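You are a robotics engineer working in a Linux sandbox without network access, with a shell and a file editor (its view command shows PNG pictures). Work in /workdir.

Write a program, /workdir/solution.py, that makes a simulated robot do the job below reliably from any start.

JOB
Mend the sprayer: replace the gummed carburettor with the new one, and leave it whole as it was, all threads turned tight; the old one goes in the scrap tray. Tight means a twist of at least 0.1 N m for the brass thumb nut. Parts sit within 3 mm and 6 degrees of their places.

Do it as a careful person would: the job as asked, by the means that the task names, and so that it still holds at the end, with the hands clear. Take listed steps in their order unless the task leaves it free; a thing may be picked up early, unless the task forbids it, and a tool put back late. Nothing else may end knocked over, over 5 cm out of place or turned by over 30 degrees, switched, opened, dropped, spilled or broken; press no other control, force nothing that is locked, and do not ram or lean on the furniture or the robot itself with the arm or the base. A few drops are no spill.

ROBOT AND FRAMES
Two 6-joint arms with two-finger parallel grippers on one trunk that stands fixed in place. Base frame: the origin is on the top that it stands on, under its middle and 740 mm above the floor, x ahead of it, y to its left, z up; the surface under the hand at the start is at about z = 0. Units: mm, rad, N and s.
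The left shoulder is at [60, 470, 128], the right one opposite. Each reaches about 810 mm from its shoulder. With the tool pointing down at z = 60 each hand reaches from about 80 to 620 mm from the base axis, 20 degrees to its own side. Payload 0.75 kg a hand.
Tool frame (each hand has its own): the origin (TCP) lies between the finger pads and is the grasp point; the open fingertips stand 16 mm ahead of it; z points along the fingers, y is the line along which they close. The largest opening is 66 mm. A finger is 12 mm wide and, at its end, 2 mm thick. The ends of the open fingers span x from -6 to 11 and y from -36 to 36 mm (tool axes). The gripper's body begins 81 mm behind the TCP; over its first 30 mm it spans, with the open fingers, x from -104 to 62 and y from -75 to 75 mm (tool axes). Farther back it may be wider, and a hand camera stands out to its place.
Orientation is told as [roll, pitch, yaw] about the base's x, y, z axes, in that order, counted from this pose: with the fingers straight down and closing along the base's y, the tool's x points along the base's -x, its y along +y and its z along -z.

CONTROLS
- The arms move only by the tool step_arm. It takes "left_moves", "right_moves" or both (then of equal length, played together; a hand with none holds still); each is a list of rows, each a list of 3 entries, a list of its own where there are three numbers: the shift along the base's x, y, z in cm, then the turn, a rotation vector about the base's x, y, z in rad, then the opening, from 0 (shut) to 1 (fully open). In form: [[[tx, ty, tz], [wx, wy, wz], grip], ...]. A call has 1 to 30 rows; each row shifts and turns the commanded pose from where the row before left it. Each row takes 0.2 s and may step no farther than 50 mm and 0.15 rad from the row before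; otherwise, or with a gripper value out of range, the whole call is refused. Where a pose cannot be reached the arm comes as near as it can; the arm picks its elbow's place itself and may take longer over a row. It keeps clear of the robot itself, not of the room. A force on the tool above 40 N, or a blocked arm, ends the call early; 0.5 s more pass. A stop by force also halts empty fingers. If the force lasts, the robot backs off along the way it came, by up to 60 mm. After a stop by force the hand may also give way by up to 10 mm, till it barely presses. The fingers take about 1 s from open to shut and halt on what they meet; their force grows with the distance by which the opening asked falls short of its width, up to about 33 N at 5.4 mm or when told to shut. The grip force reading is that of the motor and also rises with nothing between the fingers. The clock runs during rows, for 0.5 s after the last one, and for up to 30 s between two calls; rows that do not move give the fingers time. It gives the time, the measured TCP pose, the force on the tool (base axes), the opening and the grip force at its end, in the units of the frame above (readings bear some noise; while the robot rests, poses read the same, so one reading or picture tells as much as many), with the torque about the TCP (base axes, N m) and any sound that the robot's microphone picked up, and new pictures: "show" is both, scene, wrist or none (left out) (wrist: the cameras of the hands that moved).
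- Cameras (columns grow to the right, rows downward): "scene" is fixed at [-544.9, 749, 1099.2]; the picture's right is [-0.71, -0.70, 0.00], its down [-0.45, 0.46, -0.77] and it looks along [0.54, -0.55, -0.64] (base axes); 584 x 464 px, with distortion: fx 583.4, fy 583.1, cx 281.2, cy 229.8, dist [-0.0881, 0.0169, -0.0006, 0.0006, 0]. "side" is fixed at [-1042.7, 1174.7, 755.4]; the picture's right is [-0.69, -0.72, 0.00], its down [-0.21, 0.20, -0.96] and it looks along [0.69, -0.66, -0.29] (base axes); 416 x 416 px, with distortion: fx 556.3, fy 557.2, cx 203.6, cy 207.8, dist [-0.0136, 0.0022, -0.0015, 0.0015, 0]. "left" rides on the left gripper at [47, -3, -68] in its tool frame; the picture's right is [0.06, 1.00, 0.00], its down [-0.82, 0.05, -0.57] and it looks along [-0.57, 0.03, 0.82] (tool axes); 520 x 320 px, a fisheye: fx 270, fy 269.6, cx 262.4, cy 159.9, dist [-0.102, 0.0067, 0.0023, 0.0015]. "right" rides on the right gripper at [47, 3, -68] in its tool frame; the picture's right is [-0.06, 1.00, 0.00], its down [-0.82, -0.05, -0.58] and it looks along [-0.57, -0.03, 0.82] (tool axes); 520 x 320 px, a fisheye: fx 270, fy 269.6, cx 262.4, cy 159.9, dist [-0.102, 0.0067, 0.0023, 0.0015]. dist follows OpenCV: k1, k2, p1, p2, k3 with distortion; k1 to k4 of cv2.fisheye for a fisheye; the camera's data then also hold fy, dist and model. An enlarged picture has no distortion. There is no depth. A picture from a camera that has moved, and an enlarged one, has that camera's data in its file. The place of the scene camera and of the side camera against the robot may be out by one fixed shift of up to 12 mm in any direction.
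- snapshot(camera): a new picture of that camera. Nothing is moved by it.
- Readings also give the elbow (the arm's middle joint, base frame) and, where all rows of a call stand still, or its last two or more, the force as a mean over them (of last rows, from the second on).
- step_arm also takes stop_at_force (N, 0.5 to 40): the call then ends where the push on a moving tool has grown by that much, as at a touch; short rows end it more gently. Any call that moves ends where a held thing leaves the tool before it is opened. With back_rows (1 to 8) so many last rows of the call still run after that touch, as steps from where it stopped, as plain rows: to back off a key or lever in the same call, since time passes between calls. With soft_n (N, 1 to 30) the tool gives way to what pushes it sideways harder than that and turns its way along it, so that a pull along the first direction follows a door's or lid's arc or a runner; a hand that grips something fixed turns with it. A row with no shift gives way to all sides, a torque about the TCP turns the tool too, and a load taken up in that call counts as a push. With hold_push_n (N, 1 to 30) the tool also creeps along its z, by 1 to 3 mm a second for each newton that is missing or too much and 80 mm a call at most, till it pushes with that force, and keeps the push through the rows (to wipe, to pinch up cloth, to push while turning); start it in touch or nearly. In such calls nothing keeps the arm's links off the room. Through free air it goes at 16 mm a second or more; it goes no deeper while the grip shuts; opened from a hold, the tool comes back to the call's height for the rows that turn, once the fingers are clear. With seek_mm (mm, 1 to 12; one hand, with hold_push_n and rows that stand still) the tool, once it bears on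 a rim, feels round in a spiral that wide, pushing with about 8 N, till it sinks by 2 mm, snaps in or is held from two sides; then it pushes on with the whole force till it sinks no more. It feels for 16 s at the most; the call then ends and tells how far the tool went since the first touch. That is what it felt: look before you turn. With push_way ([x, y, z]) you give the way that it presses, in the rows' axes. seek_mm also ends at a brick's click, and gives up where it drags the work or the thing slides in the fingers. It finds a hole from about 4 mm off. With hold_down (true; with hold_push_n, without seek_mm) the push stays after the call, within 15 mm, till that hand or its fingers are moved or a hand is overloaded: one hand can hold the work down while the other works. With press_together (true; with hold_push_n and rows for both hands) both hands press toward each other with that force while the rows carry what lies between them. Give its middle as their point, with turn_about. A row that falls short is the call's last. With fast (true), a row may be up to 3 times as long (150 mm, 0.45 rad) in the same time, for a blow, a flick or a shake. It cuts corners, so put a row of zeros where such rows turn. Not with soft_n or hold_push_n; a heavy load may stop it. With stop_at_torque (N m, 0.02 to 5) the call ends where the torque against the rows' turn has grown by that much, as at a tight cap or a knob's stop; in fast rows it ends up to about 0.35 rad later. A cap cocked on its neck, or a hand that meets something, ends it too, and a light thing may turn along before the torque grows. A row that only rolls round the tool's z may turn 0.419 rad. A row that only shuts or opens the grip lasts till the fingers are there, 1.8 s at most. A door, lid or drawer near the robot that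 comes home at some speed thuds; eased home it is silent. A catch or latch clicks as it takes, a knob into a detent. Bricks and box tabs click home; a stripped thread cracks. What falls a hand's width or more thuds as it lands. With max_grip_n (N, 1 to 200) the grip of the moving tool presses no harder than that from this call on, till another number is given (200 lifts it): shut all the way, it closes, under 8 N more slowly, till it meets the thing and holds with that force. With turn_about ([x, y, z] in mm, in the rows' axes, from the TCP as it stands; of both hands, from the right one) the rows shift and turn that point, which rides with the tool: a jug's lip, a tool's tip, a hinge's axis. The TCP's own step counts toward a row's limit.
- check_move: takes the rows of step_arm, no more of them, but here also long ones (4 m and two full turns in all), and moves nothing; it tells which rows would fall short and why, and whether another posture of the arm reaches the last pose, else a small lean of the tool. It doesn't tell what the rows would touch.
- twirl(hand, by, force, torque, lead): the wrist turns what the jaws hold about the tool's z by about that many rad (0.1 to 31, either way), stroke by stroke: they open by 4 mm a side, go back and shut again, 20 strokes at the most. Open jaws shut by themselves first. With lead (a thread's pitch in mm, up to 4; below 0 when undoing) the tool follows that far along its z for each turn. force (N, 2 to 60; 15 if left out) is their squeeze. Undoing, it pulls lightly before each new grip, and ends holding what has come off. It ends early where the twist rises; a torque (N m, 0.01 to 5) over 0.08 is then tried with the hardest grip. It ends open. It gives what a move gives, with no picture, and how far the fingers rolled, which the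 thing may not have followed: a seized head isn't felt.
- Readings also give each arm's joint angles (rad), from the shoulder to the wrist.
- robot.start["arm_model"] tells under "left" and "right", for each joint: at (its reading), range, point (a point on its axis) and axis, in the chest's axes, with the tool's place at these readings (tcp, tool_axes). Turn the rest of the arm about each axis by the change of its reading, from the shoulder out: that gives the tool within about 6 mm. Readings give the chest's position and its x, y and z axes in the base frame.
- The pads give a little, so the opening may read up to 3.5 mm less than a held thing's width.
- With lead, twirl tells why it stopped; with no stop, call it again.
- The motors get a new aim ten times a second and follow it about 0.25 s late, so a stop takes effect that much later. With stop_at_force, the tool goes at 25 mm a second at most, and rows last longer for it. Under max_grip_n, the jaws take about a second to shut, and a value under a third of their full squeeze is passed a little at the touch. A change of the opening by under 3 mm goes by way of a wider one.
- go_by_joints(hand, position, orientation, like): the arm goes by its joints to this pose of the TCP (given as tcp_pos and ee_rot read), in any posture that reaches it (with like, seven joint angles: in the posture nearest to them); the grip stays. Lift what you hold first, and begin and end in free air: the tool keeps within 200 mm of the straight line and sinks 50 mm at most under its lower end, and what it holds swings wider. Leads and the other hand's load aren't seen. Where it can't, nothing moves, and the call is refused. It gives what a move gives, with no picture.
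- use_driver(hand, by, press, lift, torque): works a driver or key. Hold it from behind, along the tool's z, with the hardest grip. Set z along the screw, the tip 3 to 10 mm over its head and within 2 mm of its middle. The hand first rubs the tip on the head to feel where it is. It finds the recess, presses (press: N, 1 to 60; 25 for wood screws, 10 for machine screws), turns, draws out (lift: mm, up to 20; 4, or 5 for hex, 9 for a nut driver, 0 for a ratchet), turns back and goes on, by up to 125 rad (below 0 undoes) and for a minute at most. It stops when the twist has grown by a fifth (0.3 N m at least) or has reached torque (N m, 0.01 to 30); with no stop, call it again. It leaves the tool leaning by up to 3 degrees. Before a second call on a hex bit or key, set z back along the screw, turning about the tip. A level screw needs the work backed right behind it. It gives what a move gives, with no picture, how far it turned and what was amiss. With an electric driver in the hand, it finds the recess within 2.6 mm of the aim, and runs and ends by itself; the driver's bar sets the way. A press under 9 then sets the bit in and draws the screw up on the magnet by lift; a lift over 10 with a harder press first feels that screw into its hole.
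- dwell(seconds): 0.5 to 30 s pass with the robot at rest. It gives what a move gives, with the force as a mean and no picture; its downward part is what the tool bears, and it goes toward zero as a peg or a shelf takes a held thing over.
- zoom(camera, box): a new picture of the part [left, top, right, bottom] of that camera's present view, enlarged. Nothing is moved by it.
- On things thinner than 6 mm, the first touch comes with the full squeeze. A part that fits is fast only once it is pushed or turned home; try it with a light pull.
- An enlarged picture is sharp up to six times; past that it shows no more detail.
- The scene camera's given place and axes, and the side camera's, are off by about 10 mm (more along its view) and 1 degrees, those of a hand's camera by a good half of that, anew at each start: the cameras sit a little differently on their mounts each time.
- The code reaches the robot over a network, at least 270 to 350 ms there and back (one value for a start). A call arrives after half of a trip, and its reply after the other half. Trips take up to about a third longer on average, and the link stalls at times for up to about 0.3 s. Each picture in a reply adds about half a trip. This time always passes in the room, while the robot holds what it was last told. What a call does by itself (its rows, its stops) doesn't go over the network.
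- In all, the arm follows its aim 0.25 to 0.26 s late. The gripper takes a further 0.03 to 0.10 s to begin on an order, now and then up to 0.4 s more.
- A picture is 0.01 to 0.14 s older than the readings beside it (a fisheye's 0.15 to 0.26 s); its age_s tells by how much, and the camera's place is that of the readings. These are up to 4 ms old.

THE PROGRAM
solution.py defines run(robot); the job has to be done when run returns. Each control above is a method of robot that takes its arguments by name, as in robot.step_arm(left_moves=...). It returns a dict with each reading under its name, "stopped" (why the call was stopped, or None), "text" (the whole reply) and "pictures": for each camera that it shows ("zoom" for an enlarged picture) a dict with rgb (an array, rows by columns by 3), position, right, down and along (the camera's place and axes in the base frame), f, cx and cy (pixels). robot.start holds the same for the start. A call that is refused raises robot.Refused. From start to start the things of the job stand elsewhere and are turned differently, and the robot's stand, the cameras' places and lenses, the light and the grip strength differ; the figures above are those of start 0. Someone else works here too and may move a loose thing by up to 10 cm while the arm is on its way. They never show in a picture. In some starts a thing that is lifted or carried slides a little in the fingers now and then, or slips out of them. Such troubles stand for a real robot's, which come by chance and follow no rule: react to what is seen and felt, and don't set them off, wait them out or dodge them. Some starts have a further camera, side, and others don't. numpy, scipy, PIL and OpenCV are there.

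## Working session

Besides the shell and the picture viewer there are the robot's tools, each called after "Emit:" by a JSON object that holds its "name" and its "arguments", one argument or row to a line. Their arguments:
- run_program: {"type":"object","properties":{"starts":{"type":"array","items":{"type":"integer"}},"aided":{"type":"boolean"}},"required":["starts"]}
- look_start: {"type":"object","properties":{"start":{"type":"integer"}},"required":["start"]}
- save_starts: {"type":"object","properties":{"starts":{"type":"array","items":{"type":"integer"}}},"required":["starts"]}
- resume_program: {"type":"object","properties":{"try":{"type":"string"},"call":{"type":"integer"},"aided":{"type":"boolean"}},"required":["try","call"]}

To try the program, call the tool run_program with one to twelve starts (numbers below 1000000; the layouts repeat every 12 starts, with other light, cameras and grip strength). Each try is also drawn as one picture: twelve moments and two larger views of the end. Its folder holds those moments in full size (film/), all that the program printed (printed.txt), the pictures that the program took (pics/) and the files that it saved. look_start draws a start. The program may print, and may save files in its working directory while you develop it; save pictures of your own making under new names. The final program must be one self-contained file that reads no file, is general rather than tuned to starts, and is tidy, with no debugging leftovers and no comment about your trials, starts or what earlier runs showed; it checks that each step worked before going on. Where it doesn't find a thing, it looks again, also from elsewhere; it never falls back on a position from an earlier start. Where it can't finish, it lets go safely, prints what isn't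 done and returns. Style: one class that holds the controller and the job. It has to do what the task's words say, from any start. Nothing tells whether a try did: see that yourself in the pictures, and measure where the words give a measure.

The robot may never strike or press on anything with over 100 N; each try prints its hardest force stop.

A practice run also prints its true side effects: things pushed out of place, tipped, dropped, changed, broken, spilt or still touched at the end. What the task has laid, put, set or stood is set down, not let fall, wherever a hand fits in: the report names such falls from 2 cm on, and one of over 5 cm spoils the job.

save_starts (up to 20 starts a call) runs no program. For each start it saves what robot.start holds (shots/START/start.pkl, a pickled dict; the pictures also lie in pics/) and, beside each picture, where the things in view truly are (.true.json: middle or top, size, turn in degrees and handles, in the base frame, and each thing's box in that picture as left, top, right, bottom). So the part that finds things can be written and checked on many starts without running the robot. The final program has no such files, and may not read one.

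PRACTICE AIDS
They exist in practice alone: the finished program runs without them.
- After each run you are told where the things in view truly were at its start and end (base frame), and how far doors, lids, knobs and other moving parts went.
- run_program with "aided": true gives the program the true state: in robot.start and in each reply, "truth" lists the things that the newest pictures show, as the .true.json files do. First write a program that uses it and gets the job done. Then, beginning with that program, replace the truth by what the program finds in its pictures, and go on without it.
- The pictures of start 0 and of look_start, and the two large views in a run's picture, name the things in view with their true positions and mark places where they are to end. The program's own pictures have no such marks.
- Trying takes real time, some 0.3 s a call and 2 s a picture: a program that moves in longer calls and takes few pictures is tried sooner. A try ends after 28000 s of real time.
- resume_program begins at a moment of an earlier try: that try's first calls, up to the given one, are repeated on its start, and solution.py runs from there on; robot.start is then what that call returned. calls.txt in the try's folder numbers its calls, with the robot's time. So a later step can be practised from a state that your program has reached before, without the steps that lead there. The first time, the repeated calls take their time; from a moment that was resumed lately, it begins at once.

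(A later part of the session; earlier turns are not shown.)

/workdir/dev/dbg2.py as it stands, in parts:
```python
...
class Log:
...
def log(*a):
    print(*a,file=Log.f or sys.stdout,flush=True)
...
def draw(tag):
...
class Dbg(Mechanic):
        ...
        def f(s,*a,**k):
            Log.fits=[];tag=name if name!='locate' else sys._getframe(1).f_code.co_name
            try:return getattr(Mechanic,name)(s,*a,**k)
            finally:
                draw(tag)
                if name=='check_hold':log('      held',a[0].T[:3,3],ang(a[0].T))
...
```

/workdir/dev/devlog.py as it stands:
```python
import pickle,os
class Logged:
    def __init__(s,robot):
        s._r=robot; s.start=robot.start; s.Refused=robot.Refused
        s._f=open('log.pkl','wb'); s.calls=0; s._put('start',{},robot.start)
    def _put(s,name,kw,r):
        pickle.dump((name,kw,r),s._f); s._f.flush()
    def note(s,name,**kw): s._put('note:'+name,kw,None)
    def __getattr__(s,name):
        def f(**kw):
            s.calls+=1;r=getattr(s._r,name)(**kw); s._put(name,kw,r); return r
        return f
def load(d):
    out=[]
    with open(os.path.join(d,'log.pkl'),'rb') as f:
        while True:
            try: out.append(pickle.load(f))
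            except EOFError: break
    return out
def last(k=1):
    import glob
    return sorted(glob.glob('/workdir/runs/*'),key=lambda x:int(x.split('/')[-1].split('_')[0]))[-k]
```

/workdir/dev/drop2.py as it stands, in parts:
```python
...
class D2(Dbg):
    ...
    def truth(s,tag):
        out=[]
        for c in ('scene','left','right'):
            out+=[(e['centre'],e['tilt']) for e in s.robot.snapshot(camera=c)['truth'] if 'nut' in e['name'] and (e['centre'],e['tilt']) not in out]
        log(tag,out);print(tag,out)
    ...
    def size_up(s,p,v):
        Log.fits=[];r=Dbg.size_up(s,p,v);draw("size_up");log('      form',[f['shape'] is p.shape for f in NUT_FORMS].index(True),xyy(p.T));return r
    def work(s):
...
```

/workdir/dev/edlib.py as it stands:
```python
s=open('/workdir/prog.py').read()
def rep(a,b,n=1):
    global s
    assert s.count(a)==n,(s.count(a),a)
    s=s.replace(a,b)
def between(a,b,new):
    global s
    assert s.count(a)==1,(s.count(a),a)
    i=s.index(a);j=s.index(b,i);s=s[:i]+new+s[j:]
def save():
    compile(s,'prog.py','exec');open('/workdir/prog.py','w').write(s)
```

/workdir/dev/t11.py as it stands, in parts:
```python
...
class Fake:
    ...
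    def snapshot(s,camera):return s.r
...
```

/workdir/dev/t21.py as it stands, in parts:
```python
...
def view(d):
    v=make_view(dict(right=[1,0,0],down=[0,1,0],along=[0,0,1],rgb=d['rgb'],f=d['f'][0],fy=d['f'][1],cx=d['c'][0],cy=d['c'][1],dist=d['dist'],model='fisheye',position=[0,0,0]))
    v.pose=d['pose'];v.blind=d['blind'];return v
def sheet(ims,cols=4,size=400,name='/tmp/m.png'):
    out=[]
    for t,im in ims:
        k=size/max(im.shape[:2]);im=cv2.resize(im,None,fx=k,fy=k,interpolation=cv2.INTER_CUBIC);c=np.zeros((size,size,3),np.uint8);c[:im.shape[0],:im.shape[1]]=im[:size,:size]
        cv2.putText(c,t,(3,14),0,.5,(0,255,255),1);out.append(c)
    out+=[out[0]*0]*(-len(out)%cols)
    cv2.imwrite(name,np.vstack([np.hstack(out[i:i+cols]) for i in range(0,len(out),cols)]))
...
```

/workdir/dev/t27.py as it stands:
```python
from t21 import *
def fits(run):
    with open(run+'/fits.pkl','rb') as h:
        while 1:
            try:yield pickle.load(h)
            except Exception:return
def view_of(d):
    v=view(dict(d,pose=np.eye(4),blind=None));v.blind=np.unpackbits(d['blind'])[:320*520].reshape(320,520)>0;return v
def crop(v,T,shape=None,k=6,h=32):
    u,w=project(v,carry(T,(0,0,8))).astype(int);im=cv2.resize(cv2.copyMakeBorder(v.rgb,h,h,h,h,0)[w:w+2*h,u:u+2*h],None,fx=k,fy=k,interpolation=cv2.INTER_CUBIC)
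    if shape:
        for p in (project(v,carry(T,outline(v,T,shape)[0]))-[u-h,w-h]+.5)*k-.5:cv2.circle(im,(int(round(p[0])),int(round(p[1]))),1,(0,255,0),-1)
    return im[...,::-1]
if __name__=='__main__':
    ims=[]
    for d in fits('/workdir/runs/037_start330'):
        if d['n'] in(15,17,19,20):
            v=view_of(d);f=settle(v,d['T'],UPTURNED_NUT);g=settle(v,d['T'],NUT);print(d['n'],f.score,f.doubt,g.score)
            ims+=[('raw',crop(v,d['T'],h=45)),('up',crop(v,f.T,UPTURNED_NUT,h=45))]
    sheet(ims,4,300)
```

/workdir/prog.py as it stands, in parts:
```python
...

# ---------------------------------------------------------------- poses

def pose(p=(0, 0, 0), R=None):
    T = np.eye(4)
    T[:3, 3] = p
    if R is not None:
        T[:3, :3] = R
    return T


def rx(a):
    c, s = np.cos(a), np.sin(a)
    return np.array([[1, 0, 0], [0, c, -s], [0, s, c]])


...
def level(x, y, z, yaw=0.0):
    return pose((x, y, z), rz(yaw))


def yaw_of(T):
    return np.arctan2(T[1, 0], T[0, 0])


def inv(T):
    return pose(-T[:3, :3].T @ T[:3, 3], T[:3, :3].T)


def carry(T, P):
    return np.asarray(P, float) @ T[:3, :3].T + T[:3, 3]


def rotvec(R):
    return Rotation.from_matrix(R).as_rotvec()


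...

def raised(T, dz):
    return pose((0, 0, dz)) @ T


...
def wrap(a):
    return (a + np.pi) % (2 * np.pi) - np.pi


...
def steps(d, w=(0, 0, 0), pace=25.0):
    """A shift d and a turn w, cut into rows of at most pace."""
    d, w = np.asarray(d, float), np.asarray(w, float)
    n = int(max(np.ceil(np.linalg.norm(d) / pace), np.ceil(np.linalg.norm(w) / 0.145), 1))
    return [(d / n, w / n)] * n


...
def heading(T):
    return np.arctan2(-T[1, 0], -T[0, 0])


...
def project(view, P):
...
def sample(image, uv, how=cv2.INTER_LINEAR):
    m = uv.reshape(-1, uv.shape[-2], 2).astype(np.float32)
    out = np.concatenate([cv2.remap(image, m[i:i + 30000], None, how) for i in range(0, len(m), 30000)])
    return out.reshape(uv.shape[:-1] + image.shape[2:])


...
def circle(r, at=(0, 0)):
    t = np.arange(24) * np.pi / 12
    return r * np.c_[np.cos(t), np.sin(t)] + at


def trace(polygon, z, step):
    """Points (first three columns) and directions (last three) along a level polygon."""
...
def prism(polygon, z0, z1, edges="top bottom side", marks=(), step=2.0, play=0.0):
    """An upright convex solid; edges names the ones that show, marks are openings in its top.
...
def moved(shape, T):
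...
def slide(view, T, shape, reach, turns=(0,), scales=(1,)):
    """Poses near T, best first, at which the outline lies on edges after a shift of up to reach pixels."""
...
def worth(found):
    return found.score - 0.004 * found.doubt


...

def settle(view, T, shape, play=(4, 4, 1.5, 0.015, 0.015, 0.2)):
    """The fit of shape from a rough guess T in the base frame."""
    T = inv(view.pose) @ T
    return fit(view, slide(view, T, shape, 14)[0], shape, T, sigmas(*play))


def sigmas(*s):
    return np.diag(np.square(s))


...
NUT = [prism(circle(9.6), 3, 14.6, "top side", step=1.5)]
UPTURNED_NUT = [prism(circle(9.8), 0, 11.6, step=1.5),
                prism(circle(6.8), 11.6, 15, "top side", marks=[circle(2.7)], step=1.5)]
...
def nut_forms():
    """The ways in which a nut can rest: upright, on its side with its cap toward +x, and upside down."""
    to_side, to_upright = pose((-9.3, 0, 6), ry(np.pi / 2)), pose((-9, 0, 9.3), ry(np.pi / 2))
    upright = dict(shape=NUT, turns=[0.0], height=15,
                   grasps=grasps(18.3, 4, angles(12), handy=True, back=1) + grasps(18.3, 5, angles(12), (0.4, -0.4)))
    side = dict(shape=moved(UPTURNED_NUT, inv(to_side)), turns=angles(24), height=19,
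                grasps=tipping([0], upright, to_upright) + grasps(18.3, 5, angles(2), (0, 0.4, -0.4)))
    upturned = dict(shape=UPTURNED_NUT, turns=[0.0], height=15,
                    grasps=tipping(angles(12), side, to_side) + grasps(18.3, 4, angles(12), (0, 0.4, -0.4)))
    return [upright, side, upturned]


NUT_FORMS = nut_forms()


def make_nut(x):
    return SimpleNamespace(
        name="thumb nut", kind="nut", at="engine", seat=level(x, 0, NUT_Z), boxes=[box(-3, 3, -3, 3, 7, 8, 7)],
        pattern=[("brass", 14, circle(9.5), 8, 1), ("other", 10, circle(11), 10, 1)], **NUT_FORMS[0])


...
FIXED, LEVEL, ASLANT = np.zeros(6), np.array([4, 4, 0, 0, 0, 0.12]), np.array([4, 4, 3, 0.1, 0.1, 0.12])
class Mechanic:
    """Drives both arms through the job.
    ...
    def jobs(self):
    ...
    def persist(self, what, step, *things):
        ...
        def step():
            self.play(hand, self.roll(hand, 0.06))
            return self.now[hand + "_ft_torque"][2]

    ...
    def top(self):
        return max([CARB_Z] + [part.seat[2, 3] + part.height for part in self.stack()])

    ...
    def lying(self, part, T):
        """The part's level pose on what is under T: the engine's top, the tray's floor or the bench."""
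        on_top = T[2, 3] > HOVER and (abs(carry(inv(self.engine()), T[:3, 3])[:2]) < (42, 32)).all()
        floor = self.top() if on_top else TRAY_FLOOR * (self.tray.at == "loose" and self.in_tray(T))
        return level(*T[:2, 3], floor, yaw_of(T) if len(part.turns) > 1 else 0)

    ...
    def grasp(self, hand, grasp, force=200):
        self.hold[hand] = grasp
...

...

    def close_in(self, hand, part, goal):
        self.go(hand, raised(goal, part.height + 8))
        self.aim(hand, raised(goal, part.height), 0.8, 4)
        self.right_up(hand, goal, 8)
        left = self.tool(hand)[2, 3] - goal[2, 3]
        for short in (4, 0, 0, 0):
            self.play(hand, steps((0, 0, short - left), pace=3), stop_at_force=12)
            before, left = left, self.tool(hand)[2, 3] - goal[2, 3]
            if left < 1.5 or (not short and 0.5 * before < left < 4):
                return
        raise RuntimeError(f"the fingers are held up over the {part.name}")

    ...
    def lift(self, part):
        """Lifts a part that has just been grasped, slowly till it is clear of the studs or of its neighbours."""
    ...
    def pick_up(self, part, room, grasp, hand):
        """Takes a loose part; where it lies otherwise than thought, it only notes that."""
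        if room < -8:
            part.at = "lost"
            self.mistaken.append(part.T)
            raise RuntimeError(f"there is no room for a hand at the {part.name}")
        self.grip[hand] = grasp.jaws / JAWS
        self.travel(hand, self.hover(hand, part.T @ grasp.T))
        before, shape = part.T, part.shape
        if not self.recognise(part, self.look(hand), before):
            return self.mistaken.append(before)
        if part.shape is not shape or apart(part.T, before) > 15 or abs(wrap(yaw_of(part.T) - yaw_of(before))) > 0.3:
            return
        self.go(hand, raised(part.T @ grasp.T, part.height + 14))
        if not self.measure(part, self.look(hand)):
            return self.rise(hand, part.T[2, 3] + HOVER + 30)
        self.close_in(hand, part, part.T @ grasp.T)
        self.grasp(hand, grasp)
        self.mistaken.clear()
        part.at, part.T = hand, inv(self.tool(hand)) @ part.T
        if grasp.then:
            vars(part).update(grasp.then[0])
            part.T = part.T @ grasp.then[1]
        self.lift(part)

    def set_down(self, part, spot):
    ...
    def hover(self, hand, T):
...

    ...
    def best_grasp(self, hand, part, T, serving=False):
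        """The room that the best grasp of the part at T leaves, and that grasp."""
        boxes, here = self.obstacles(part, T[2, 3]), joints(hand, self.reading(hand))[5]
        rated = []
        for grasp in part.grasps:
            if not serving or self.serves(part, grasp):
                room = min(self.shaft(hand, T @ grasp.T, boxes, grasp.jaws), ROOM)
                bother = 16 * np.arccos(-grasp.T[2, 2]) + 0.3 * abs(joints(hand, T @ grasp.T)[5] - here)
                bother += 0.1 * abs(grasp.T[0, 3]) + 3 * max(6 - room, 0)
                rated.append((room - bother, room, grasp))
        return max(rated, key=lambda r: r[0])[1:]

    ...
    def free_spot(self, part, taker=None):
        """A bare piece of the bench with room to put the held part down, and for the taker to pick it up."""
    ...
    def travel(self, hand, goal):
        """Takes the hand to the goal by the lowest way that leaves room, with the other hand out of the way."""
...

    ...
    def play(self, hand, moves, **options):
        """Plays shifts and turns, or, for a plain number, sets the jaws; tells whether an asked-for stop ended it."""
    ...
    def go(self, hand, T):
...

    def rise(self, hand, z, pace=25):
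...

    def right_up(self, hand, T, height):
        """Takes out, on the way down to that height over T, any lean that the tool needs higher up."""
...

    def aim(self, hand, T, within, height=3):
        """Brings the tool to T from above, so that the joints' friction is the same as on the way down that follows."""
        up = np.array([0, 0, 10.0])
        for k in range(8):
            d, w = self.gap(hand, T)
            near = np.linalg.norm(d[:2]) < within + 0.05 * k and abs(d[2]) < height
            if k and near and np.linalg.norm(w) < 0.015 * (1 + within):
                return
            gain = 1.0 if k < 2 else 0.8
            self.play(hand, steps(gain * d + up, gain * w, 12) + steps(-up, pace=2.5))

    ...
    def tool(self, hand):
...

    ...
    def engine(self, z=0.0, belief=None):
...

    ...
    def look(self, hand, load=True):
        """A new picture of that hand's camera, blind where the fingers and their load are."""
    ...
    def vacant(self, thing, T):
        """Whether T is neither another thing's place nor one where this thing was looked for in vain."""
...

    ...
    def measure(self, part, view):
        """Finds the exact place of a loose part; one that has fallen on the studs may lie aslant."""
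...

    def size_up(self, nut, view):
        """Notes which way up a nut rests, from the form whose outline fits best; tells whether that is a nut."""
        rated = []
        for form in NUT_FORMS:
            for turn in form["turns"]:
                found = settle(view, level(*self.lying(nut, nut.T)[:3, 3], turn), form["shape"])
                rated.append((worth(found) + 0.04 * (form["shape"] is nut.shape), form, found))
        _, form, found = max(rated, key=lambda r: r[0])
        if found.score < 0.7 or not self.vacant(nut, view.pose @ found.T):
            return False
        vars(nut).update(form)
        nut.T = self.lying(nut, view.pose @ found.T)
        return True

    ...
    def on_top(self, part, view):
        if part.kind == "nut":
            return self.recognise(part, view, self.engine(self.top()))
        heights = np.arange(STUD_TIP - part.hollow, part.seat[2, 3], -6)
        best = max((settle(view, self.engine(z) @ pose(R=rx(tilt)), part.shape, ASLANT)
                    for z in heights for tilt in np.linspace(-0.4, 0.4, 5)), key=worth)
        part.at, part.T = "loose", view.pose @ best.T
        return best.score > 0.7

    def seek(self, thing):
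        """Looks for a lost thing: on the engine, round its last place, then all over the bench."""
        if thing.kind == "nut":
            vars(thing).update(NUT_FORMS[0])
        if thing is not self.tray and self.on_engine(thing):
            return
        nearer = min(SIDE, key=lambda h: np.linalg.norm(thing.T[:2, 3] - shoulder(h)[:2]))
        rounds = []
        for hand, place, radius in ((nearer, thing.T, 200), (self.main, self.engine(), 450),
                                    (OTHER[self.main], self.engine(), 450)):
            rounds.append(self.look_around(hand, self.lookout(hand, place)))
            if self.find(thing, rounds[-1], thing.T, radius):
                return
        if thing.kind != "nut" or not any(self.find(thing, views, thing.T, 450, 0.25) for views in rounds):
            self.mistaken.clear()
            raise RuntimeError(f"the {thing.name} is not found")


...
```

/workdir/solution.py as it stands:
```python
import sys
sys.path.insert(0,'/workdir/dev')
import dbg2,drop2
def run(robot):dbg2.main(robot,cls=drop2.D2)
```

View /tmp/m.png

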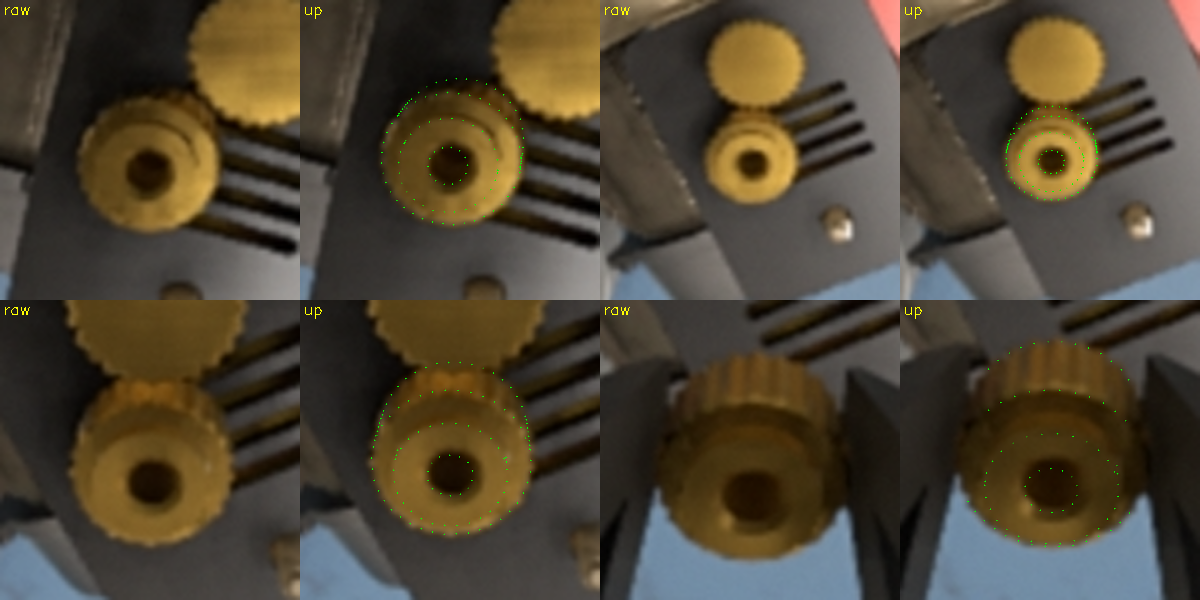

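```bash
cd /workdir/dev; cat > t28.py <<'EOF'
from t27 import *
def bore(v,T):
    ring,hole=(np.median(sample(v.tone[...,2],project(v,carry(T,trace(circle(r),15,1)[None,:,:3])))) for r in(5.5,1.2));return ring-hole
o=[]
for run in sorted(glob.glob('/workdir/runs/032*')+glob.glob('/workdir/runs/03[67]*')):
    for d in fits(run):
        if d['tag'] in('measure','size_up') and len(d['shape'])==1 and d['score']>.7 and 'nut' in d['job']:
            o.append((round(float(bore(view_of(d),d['T'])),2),run[-12:],d['n']))
o.sort();print(len(o),o[:3],o[-14:])
EOF
python3 t28.py
```

```text
120 [(-0.21, '032_start326', 59), (-0.08, '032_start332', 68), (-0.05, '032_start313', 52)] [(0.01, '037_start329', 15), (0.01, '037_start332', 18), (0.02, '032_start334', 54), (0.02, '036_start326', 16), (0.02, '036_start326', 17), (0.02, '037_start333', 19), (0.06, '032_start312', 59), (0.09, '032_start312', 58), (0.09, '032_start326', 58), (1.18, '037_start330', 15), (1.18, '037_start330', 16), (1.34, '037_start330', 19), (1.45, '037_start330', 18), (1.46, '037_start330', 17)]
```

```bash
cd /workdir; cat > /tmp/e5.py <<'EOF'
exec(open('/workdir/dev/edlib.py').read())
between('UPTURNED_NUT = [','SLOTS =','''NUT_WITH_COLLAR = [prism(circle(9.8), 0, 11.6, step=1.5),
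                   prism(circle(6.8), 11.6, 15, "top side", marks=[circle(2.7)], step=1.5)]
''')
rep('moved(UPTURNED_NUT, inv(to_side))','moved(NUT_WITH_COLLAR, inv(to_side))')
rep('dict(shape=UPTURNED_NUT, turns','dict(shape=moved(NUT, level(0, 0, -3)), turns')
rep('    return [upright, side, upturned]\n','    return upright, side, upturned\n')
rep('''NUT_FORMS = nut_forms()
''','''UPRIGHT, ON_SIDE, UPTURNED = nut_forms()


def shows_bore(view, T):
    """Whether a nut that stands at T in the camera's frame has its dark bore on top."""
    rings = [carry(T, trace(circle(r), 15, 1)[None, :, :3]) for r in (5.5, 1.2)]
    face, bore = (np.median(sample(view.tone[..., 2], project(view, ring))) for ring in rings)
    return face - bore > 0.5
''')
rep('**NUT_FORMS[0])','**UPRIGHT)')
rep('update(NUT_FORMS[0])','update(UPRIGHT)')
between('        rated = []\n        for form in NUT_FORMS','        nut.T = self.lying(nut, view.pose','''        place = self.lying(nut, nut.T)[:3, 3]
        fits = [(settle(view, level(*place, turn), form["shape"]), form)
                for form in (UPRIGHT, ON_SIDE) for turn in form["turns"]]
        found, form = max(fits, key=lambda f: worth(f[0]))
        if found.score < 0.7 or not self.vacant(nut, view.pose @ found.T):
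            return False
        vars(nut).update(UPTURNED if form is UPRIGHT and shows_bore(view, found.T) else form)
''')
save()
EOF
python3 /tmp/e5.py; sed -i 's/for f in NUT_FORMS/for f in (UPRIGHT,ON_SIDE,UPTURNED)/' dev/drop2.py
cat > dev/drop3.py <<'EOF'
# makes an upside-down nut by tipping the wrong way, hides that from the program, and lets it finish the parking
from drop2 import *
class D3(D2):
    def take_off(s,p):Dbg.take_off(s,p)
    def work(s):
        J=Mechanic.jobs(s)
        for j in J[:2]:s.persist(*j)
        n=s.nuts[0];h=s.main
        for k in range(2):
            # k=0: treat the upright nut as upturned, so it ends on its side; k=1: tip on with the cap reversed
            if k==0:vars(n).update(UPTURNED)
            else:vars(n).update(ON_SIDE)
            for _ in range(5):
                room,g=s.best_grasp(h,n,n.T,True);s.grip[h]=g.jaws/66
                s.travel(h,s.hover(h,n.T@g.T));s.go(h,raised(n.T@g.T,n.height+14))
                form=dict(shape=n.shape);T=n.T
                if k==0:n.shape=NUT;s.measure(n,s.look(h));n.shape=form['shape']
                else:
                    s.size_up(n,s.look(h));s.measure(n,s.look(h));n.T=n.T@level(0,0,0,np.pi)
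                    if abs(wrap(yaw_of(n.T)-yaw_of(T)))>.3:s.rise(h,120);continue
                s.close_in(h,n,n.T@g.T);s.grasp(h,g);n.at,n.T=h,inv(s.tool(h))@n.T@g.then[1];vars(n).update(g.then[0])
                keep=s.check_hold;s.check_hold=lambda p:None
                s.lift(n);s.set_down(n,s.free_spot(n,h));del s.check_hold;break
            s.truth('MADE')
        vars(n).update(UPRIGHT);n.T=level(*n.T[:3,3])
        s.persist(*J[1]);s.truth('END')
EOF
sed -i 's/import dbg2,drop2/import dbg2,drop3/; s/drop2.D2/drop3.D3/' solution.py; python3 -c "import sys;sys.path[:0]=['dev'];import drop3"
```

```text
(no output)
```

Emit:
{"name": "run_program", "arguments": {
  "starts": [330,328],
  "aided": true
}}

```text
start 330: the program ran to its end; ended at 373 s after 177 calls; force stops 0; side effects: none; picture: runs/038_start330/film.png
truly, at the start (base frame, mm): new carburettor middle [302.0, -26.0, 15.0], turned -3.0 degrees; cream filter housing middle [155.0, 40.0, 178.0], turned 90.0 degrees; black filter cover middle [155.0, 40.0, 194.0], turned 90.0 degrees; brass thumb nut middle [155.0, 18.0, 211.0], turned 90.0 degrees; brass thumb nut middle [155.0, 62.0, 211.0], turned 90.0 degrees; gummed carburettor middle [159.0, 40.0, 157.0], turned 90.0 degrees; scrap tray top [230.0, 286.0, 4.0], turned 75.0 degrees; scrap tray middle [230.0, 286.0, 12.0], turned 75.0 degrees
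truly, at the end (base frame, mm): new carburettor middle [302.0, -26.0, 15.0], turned -3.0 degrees; cream filter housing middle [155.0, 40.0, 178.0], turned 90.0 degrees; black filter cover middle [155.0, 40.0, 194.0], turned 90.0 degrees; brass thumb nut middle [75.0, 217.0, 8.0], turned 110.0 degrees; brass thumb nut middle [155.0, 62.0, 211.0], turned 90.0 degrees; gummed carburettor middle [160.0, 40.0, 157.0], turned 90.0 degrees; scrap tray top [230.0, 286.0, 4.0], turned 75.0 degrees; scrap tray middle [230.0, 286.0, 12.0], turned 75.0 degrees; carburettor leaflet middle [-185.0, 101.0, 133.0], turned 91.0 degrees
MADE [([58.0, 251.0, 10.0], 90), ([155.0, 62.0, 211.0], 0)]
MADE [([285.0, 135.0, 8.0], 180), ([155.0, 62.0, 211.0], 0)]
END [([75.0, 217.0, 8.0], 0), ([155.0, 62.0, 211.0], 0)]

start 328: the program ran to its end; ended at 404 s after 205 calls; force stops 0; side effects: none; picture: runs/038_start328/film.png
truly, at the start (base frame, mm): new carburettor middle [208.0, -155.0, 16.0], turned -162.0 degrees; cream filter housing middle [145.0, -40.0, 178.0], turned -90.0 degrees; black filter cover middle [145.0, -40.0, 194.0], turned -90.0 degrees; brass thumb nut middle [145.0, -18.0, 211.0], turned -90.0 degrees; brass thumb nut middle [145.0, -62.0, 211.0], turned -90.0 degrees; gummed carburettor middle [140.0, -40.0, 157.0], turned -90.0 degrees; scrap tray top [39.0, -201.0, 4.0], turned -112.0 degrees; scrap tray middle [39.0, -201.0, 12.0], turned -112.0 degrees
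truly, at the end (base frame, mm): new carburettor middle [208.0, -155.0, 16.0], turned -162.0 degrees; cream filter housing middle [145.0, -40.0, 178.0], turned -90.0 degrees; black filter cover middle [145.0, -40.0, 194.0], turned -90.0 degrees; brass thumb nut middle [307.0, -234.0, 8.0], turned 114.0 degrees; brass thumb nut middle [145.0, -62.0, 211.0], turned -90.0 degrees; gummed carburettor middle [140.0, -40.0, 157.0], turned -90.0 degrees; scrap tray top [39.0, -201.0, 4.0], turned -112.0 degrees; scrap tray middle [39.0, -201.0, 12.0], turned -112.0 degrees; carburettor leaflet middle [402.0, 81.0, 133.0], turned -85.0 degrees
MADE [([285.0, -242.0, 10.0], 90), ([145.0, -62.0, 211.0], 0)]
MADE [([320.0, -193.0, 8.0], 180), ([145.0, -62.0, 211.0], 0)]
END [([307.0, -234.0, 8.0], 0), ([145.0, -62.0, 211.0], 0)]
```

```bash
cd /workdir; cp prog.py dev/prog_v7.py; cat > dev/drop4.py <<'EOF'
# lets cover, housing and old carburettor go once just over the studs and lets the program recover
import dbg2,zlib
from dbg2 import *
class D4(Dbg):
    def truth(s,tag,key):
        out=[]
        for c in ('scene','left','right'):
            out+=[(e['centre'],e['tilt']) for e in s.robot.snapshot(camera=c)['truth'] if key in e['name'] and (e['centre'],e['tilt']) not in out]
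        log(tag,key,out);print(tag,key,out)
    def take_off(s,p):
        Dbg.take_off(s,p)
        if not hasattr(s,'rng'):s.rng=np.random.default_rng(zlib.crc32(str(s.now['left_tcp_pos']).encode()))
        if getattr(p,'dropped',0) or p.kind=='nut':return
        p.dropped=1;h=p.at;a=s.rng.uniform(0,6.3);r=s.rng.uniform(2,9) if p is s.cover else s.rng.uniform(0,3)
        T=s.engine(222)@pose((r*np.cos(a),r*np.sin(a),0))@inv(p.T)
        if abs(wrap(heading(T)-heading(s.tool(h))))>1:T=s.engine(222)@level(r*np.cos(a),r*np.sin(a),0,np.pi)@inv(p.T)
        s.aim(h,T,1);s.play(h,[66]);s.robot.dwell(seconds=2);s.truth('DROPPED r=%.0f'%r,{'filter c':'cover','filter h':'housing','gummed c':'gummed'}[p.name[:8]])
        raise RuntimeError('dropped')
    def on_top(s,p,v):
        Log.fits=[];r=Dbg.on_top(s,p,v);draw('on_top');log('      top',r,p.T[:3,3],np.degrees(rotvec((inv(s.engine())@p.T)[:3,:3])));return r
    def persist(s,what,step,*a):
        s.tries=0
        def once(*a):
            s.tries+=1
            if s.tries>3:raise RuntimeError('.')
            step(*a)
        return Dbg.persist(s,what,once,*a)
    def work(s):
        for j in Mechanic.jobs(s)[:6]:
            if not s.persist(*j):print('FAILED');break
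EOF
sed -i 's/drop3/drop4/g; s/D3/D4/' solution.py; python3 -c "import sys;sys.path[:0]=['dev'];import drop4"; cat solution.py
```

```text
import sys
sys.path.insert(0,'/workdir/dev')
import dbg2,drop4
def run(robot):dbg2.main(robot,cls=drop4.D4)
```

Emit:
{"name": "run_program", "arguments": {
  "starts": [326,327,328,329],
  "aided": true
}}

```text
start 326: the program ran to its end; ended at 549 s after 267 calls; force stops 0; side effects: none; picture: runs/039_start326/film.png
truly, at the start (base frame, mm): new carburettor middle [205.0, -102.0, 15.0], turned -6.0 degrees; cream filter housing middle [145.0, 60.0, 178.0], turned -90.0 degrees; black filter cover middle [145.0, 60.0, 194.0], turned -90.0 degrees; brass thumb nut middle [145.0, 82.0, 211.0], turned -90.0 degrees; brass thumb nut middle [145.0, 38.0, 211.0], turned -90.0 degrees; gummed carburettor middle [141.0, 60.0, 157.0], turned -90.0 degrees; scrap tray top [13.0, -211.0, 4.0], turned 110.0 degrees
truly, at the end (base frame, mm): new carburettor middle [205.0, -102.0, 15.0], turned -6.0 degrees; cream filter housing middle [97.0, 269.0, 6.0], turned -119.0 degrees; yellow filter foam middle [98.0, 268.0, 15.0], turned -119.0 degrees; black filter cover middle [308.0, 316.0, 10.0], turned -59.0 degrees; brass thumb nut middle [40.0, 193.0, 8.0], turned 76.0 degrees; brass thumb nut middle [203.0, 254.0, 8.0], turned 16.0 degrees; gummed carburettor middle [5.0, -203.0, 19.0], turned -133.0 degrees; scrap tray top [13.0, -211.0, 4.0], turned 110.0 degrees; scrap tray middle [13.0, -211.0, 12.0], turned 110.0 degrees
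DROPPED r=7 cover [([147.0, 68.0, 208.0], 1)]
Trying to take off the filter cover: dropped
DROPPED r=1 housing [([145.0, 59.0, 178.0], 0)]
Trying to take off the filter housing: dropped
DROPPED r=3 gummed [([141.0, 61.0, 157.0], 0)]
Trying to put the gummed carburettor in the scrap tray: dropped

start 327: the program ran to its end; ended at 738 s after 415 calls; force stops 0; side effects: none; picture: runs/039_start327/film.png
truly, at the start (base frame, mm): new carburettor middle [257.0, 176.0, 15.0], turned -119.0 degrees; cream filter housing middle [155.0, 40.0, 178.0], turned 90.0 degrees; black filter cover middle [155.0, 40.0, 194.0], turned 90.0 degrees; brass thumb nut middle [155.0, 18.0, 211.0], turned 90.0 degrees; brass thumb nut middle [155.0, 62.0, 211.0], turned 90.0 degrees; gummed carburettor middle [159.0, 40.0, 157.0], turned 90.0 degrees; scrap tray top [235.0, 390.0, 4.0], turned 90.0 degrees; scrap tray middle [235.0, 390.0, 12.0], turned 90.0 degrees
truly, at the end (base frame, mm): new carburettor middle [257.0, 176.0, 15.0], turned -119.0 degrees; cream filter housing middle [155.0, 40.0, 178.0], turned 90.0 degrees; yellow filter foam middle [155.0, 41.0, 194.0], turned 90.0 degrees; black filter cover middle [170.0, 42.0, 212.0], turned 88.0 degrees; brass thumb nut middle [80.0, 221.0, 8.0], turned 164.0 degrees; brass thumb nut middle [168.0, 234.0, 8.0], turned -164.0 degrees; gummed carburettor middle [159.0, 40.0, 157.0], turned 90.0 degrees; scrap tray top [235.0, 390.0, 4.0], turned 90.0 degrees; scrap tray middle [235.0, 390.0, 12.0], turned 90.0 degrees
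DROPPED r=3 cover [([157.0, 42.0, 206.0], 19)]
Trying to take off the filter cover: dropped
Trying to take off the filter cover: the fingers close to 30 mm instead of 55
Trying to take off the filter cover: there is no room for a hand at the filter cover
Trying to take off the filter cover: .
Trying to take off the filter cover: .
Trying to take off the filter cover: .
Trying to take off the filter cover: .
Trying to take off the filter cover: .
FAILED

start 328: the program ran to its end; ended at 857 s after 493 calls; force stops 0; side effects: filter lid is still touched; picture: runs/039_start328/film.png
truly, at the start (base frame, mm): new carburettor middle [208.0, -155.0, 16.0], turned -162.0 degrees; cream filter housing middle [145.0, -40.0, 178.0], turned -90.0 degrees; black filter cover middle [145.0, -40.0, 194.0], turned -90.0 degrees; brass thumb nut middle [145.0, -18.0, 211.0], turned -90.0 degrees; brass thumb nut middle [145.0, -62.0, 211.0], turned -90.0 degrees; gummed carburettor middle [140.0, -40.0, 157.0], turned -90.0 degrees; scrap tray top [39.0, -201.0, 4.0], turned -112.0 degrees; scrap tray middle [39.0, -201.0, 12.0], turned -112.0 degrees
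truly, at the end (base frame, mm): new carburettor middle [208.0, -155.0, 16.0], turned -162.0 degrees; cream filter housing middle [145.0, -39.0, 178.0], turned -90.0 degrees; yellow filter foam middle [147.0, -41.0, 187.0], turned -90.0 degrees; black filter cover middle [36.0, -2.0, 77.0], turned -82.0 degrees; brass thumb nut middle [305.0, -236.0, 8.0], turned -6.0 degrees; brass thumb nut middle [188.0, -282.0, 8.0], turned -67.0 degrees; gummed carburettor middle [140.0, -40.0, 157.0], turned -89.0 degrees; scrap tray top [39.0, -201.0, 4.0], turned -112.0 degrees
DROPPED r=4 cover [([126.0, -39.0, 199.0], 26)]
Trying to take off the filter cover: dropped
Trying to take off the filter cover: the fingers close to 0 mm instead of 55
Trying to take off the filter cover: the filter cover cannot be got hold of
Trying to take off the filter cover: .
Trying to take off the filter cover: .
Trying to take off the filter cover: .
Trying to take off the filter cover: .
Trying to take off the filter cover: .
FAILED

start 329: the program ran to its end; ended at 527 s after 252 calls; force stops 0; side effects: none; picture: runs/039_start329/film.png
truly, at the start (base frame, mm): new carburettor middle [-3.0, -147.0, 15.0], turned -36.0 degrees; cream filter housing middle [145.0, -40.0, 178.0], turned -90.0 degrees; black filter cover middle [145.0, -40.0, 194.0], turned -90.0 degrees; brass thumb nut middle [145.0, -18.0, 211.0], turned -90.0 degrees; brass thumb nut middle [145.0, -62.0, 211.0], turned -90.0 degrees; gummed carburettor middle [140.0, -40.0, 157.0], turned -90.0 degrees; scrap tray top [142.0, -291.0, 4.0], turned -101.0 degrees; scrap tray middle [142.0, -291.0, 12.0], turned -101.0 degrees
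truly, at the end (base frame, mm): new carburettor middle [-3.0, -147.0, 15.0], turned -36.0 degrees; cream filter housing middle [293.0, -370.0, 6.0], turned -89.0 degrees; yellow filter foam middle [293.0, -371.0, 15.0], turned -90.0 degrees; black filter cover middle [414.0, -296.0, 10.0], turned 60.0 degrees; brass thumb nut middle [306.0, -282.0, 8.0], turned -128.0 degrees; brass thumb nut middle [-8.0, -262.0, 8.0], turned -9.0 degrees; gummed carburettor middle [140.0, -277.0, 19.0], turned -97.0 degrees; scrap tray top [142.0, -291.0, 4.0], turned -101.0 degrees; scrap tray middle [142.0, -291.0, 12.0], turned -101.0 degrees; carburettor leaflet middle [387.0, 29.0, 133.0], turned -84.0 degrees
DROPPED r=5 cover [([146.0, -40.0, 194.0], 0)]
Trying to take off the filter cover: dropped
DROPPED r=2 housing [([145.0, -40.0, 178.0], 0)]
Trying to take off the filter housing: dropped
DROPPED r=1 gummed [([141.0, -40.0, 157.0], 0)]
Trying to put the gummed carburettor in the scrap tray: dropped
```

```bash
cd /workdir; for r in 327 328; do echo == $r; awk '/DROPPED/{n++} n==1' runs/039_start$r/trace.txt | grep "fit\| top\|close_in\|grasp\|TRUTH" | sed 's/TRUTH.*cover/TRUTH cover/' | cut -c1-125 | head -17; done; cd dev; python3 - <<'EOF'
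from t27 import *
ims=[]
for r in (327,328):
    k=0
    for d in fits('/workdir/runs/039_start%d'%r):
        if d['tag']=='on_top' or (k and d['tag']=='measure'):
            k+=1
            if k<=3:ims.append(('%d %s %.2f'%(r,d['tag'],d['score']),crop(view_of(d),d['T'],d['shape'],3,110)))
sheet(ims,3,400)
EOF
```

```text
== 327
  TRUTH cover [157.0, 42.0, 206.0] tilt 19; nut [80.0, 221.0, 8.0] tilt 0; nut [168.0, 234.0, 8.0] tilt 0; carburettor [159.0
    fit 18 inspect 0.32 doubt 1.9 [ 0.7 -0.2 -0.2] [-0.  -0.   0.1]
    fit 19 on_top 0.97 doubt 1.5 [ 1.8  0.4 -2.8] [-2.4  1.8  2.6]
      top True [152.   41.6 198.1] [20.5  1.3  2.9]
    fit 20 measure 0.96 doubt 0.1 [ 1.  -0.6  0.1] [-0.  -0.3 -0. ]
    fit 21 measure 0.95 doubt 0.1 [-1.1 -0.2  0.5] [-0.8  0.4  0.4]
142 t=313 l close_in.go n=1 [162.2  40.  246.1] [-19.7  -0.7 -85.9] F [  7.1 -15.5   5.6] Mz -0.12 o 66.3 g 0.0 
145 t=318 l close_in n=6 [161.6  40.2 226.7] [-19.3  -1.6 -86. ] F [  7.2 -13.7   9. ] Mz -0.13 o 66.3 g 0.0 
146 t=320 l close_in n=4 [162.9  42.4 219.5] [-19.1  -1.8 -86. ] F [ 2.5 -4.7  4.1] Mz -0.11 o 66.3 g 0.0 
147 t=321 l close_in n=1 [161.  42. 218.] [-19.1  -1.7 -86.2] F [ 3.3 -5.3  4.5] Mz -0.11 o 66.3 g 0.0 
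148 t=323 l grasp n=1 [170.5  43.9 218.6] [-18.7  -2.2 -85.1] F [3.8 0.4 3.4] Mz 0.03 o 30.4 g 28.0 
  TRUTH cover [170.0, 42.0, 212.0] tilt 75; nut [80.0, 221.0, 8.0] tilt 0; nut [168.0, 234.0, 8.0] tilt 0; carburettor [159.0
    fit 22 measure 0.47 doubt 6.9 [ -1.9 -15.8   4.1] [ 1.4  0.1 -4.8]
    fit 23 measure 0.47 doubt 10.0 [-12.2  -4.5   4.7] [ -3.3  -3.1 -11.9]
    fit 24 measure 0.28 doubt 8.2 [ 4.1 -6.7 -0.8] [ 1.   2.8 14.7]
    fit 25 measure 0.24 doubt 0.5 [ 0.2  0.2 -0.8] [-1.1 -2.3  3.1]
    fit 26 measure 0.39 doubt 22.0 [-15.8   4.7   4.5] [10.4 -9.2  8.5]
== 328
  TRUTH cover [126.0, -39.0, 199.0] tilt 26; nut [305.0, -236.0, 8.0] tilt 0; nut [188.0, -282.0, 8.0] tilt 0; carburettor [1
    fit 18 inspect 0.17 doubt 0.8 [ 0.1  0.4 -0.1] [-0.   0.  -0.1]
    fit 19 on_top 0.53 doubt 2.3 [-1.1 -3.4  0.8] [-6.6  0.2  2. ]
      top False [137.3 -39.8 193.9] [16.3 -0.2  2. ]
    fit 20 on_top 0.72 doubt 13.4 [ -0.6 -10.7   7.5] [-0.7 -0.8  0. ]
      top True [127.9 -40.2 191.2] [22.3 -0.7 -0.1]
    fit 21 measure 0.94 doubt 1.4 [-0.6 -3.  -2.3] [ 3.   1.1 -1.2]
    fit 22 measure 0.99 doubt 0.2 [1.2 1.2 0.8] [-0.5 -0.6  0.2]
141 t=302 r close_in.go n=1 [118.6 -38.1 236.3] [-25.3  -0.3  88.6] F [ 0.1 15.4  4.7] Mz -0.07 o 66.0 g 0.1 
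145 t=310 r close_in n=6 [116.5 -38.2 211.2] [-24.6  -0.4  88.8] F [-1.7 11.8  3.6] Mz -0.1 o 66.0 g 0.0 
146 t=311 r close_in n=2 [116.7 -37.9 209.4] [-24.6  -0.6  88.7] F [-1.2 10.1  3.6] Mz -0.07 o 66.0 g 0.0 
147 t=312 r close_in n=1 [117.2 -38.3 207.6] [-24.6  -0.4  88.9] F [-0.9 11.4  3.8] Mz -0.11 o 66.0 g 0.1 
148 t=314 r grasp n=1 [113.3 -38.2 211.2] [-24.8  -1.   89.4] F [-1.9  0.6  1. ] Mz 0.06 o 0.1 g 26.1 
  TRUTH cover [36.0, -2.0, 77.0] tilt 78; nut [305.0, -236.0, 8.0] tilt 0; nut [188.0, -282.0, 8.0] tilt 0; carburettor [140.
    fit 23 measure 0.31 doubt 7.0 [10.   9.2 -4.3] [-2.3  0.1  0.7]
    fit 24 measure 0.29 doubt 11.1 [9.  9.3 0.7] [ -0.8   5.8 -11.3]
    fit 25 measure 0.34 doubt 9.5 [  9.6 -13.5   0.7] [ 1.8  4.7 -6.7]
```

View /tmp/m.png

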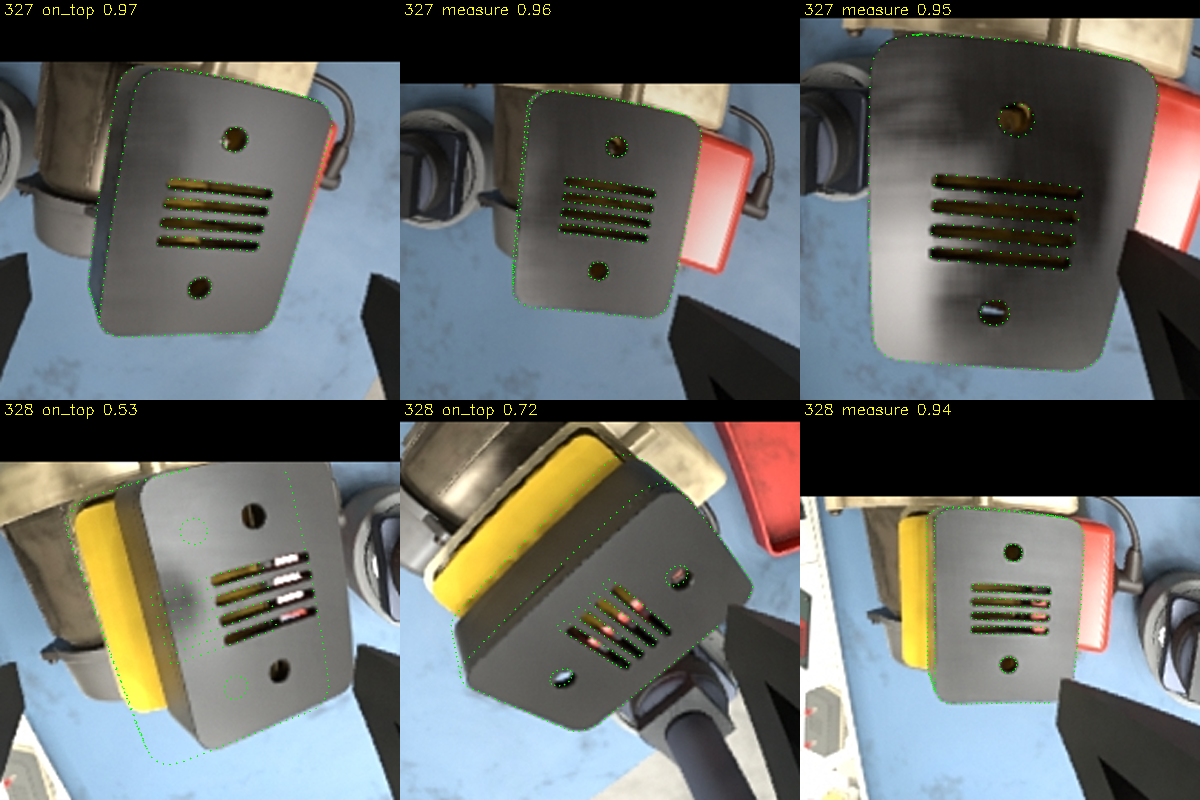

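```bash
cd /workdir; cat > /tmp/e6.py <<'EOF'
exec(open('/workdir/dev/edlib.py').read())
between('    def close_in(self','            if left < 1.5 or','''    def close_in(self, hand, part, goal, up=UP):
        self.go(hand, raised(goal, part.height + 8, up))
        self.aim(hand, raised(goal, part.height, up), 0.8, 4)
        self.right_up(hand, goal, 8)
        left = between(goal, self.tool(hand))[0] @ up
        for short in (4, 0, 0, 0):
            self.play(hand, steps((short - left) * up, pace=3), stop_at_force=12)
            before, left = left, between(goal, self.tool(hand))[0] @ up
''')
rep('''def raised(T, dz):
    return pose((0, 0, dz)) @ T
''','''def raised(T, dz, up=UP):
    return pose(dz * up) @ T
''')
rep('''# ---------------------------------------------------------------- poses

''','''# ---------------------------------------------------------------- poses

UP = np.array([0, 0, 1.0])


''')
rep('self.close_in(hand, part, part.T @ grasp.T)','self.close_in(hand, part, part.T @ grasp.T, part.T[:3, 2])')
rep('''        up = np.array([0, 0, 10.0])
        for k in range(8):''','''        for k in range(8):''')
rep('steps(gain * d + up, gain * w, 12) + steps(-up, pace=2.5)','steps(gain * d + 10 * UP, gain * w, 12) + steps(-10 * UP, pace=2.5)')
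rep('def settle(view, T, shape, play=(4, 4, 1.5, 0.015, 0.015, 0.2)):','def settle(view, T, shape, reach, play):')
rep('slide(view, T, shape, 14)[0], shape, T, sigmas(*play))','slide(view, T, shape, reach)[0], shape, T, sigmas(*play))')
rep('''(settle(view, level(*place, turn), form["shape"]), form)''','''(settle(view, level(*place, turn), form["shape"], 14, (4, 4, 1.5, 0.015, 0.015, 0.2)), form)''')
rep('pose(R=rx(tilt)), part.shape, ASLANT)','pose(R=rx(tilt)), part.shape, 40, 2 * ASLANT)')
save()
EOF
python3 /tmp/e6.py; python3 - <<'EOF'
s=open('/workdir/dev/drop4.py').read()
s=s.replace("Mechanic.jobs(s)[:6]","Mechanic.jobs(s)[:4]").replace("if s.tries>3:","if s.tries>2:")
s=s.replace("        p.dropped=1;h=p.at","        p.dropped=1;h=p.at").replace("s.rng.uniform(2,9)","s.rng.uniform(4,9)")
open('/workdir/dev/drop4.py','w').write(s)
EOF
python3 -c "import sys;sys.path[:0]=['dev'];import drop4"
```

```text
(no output)
```

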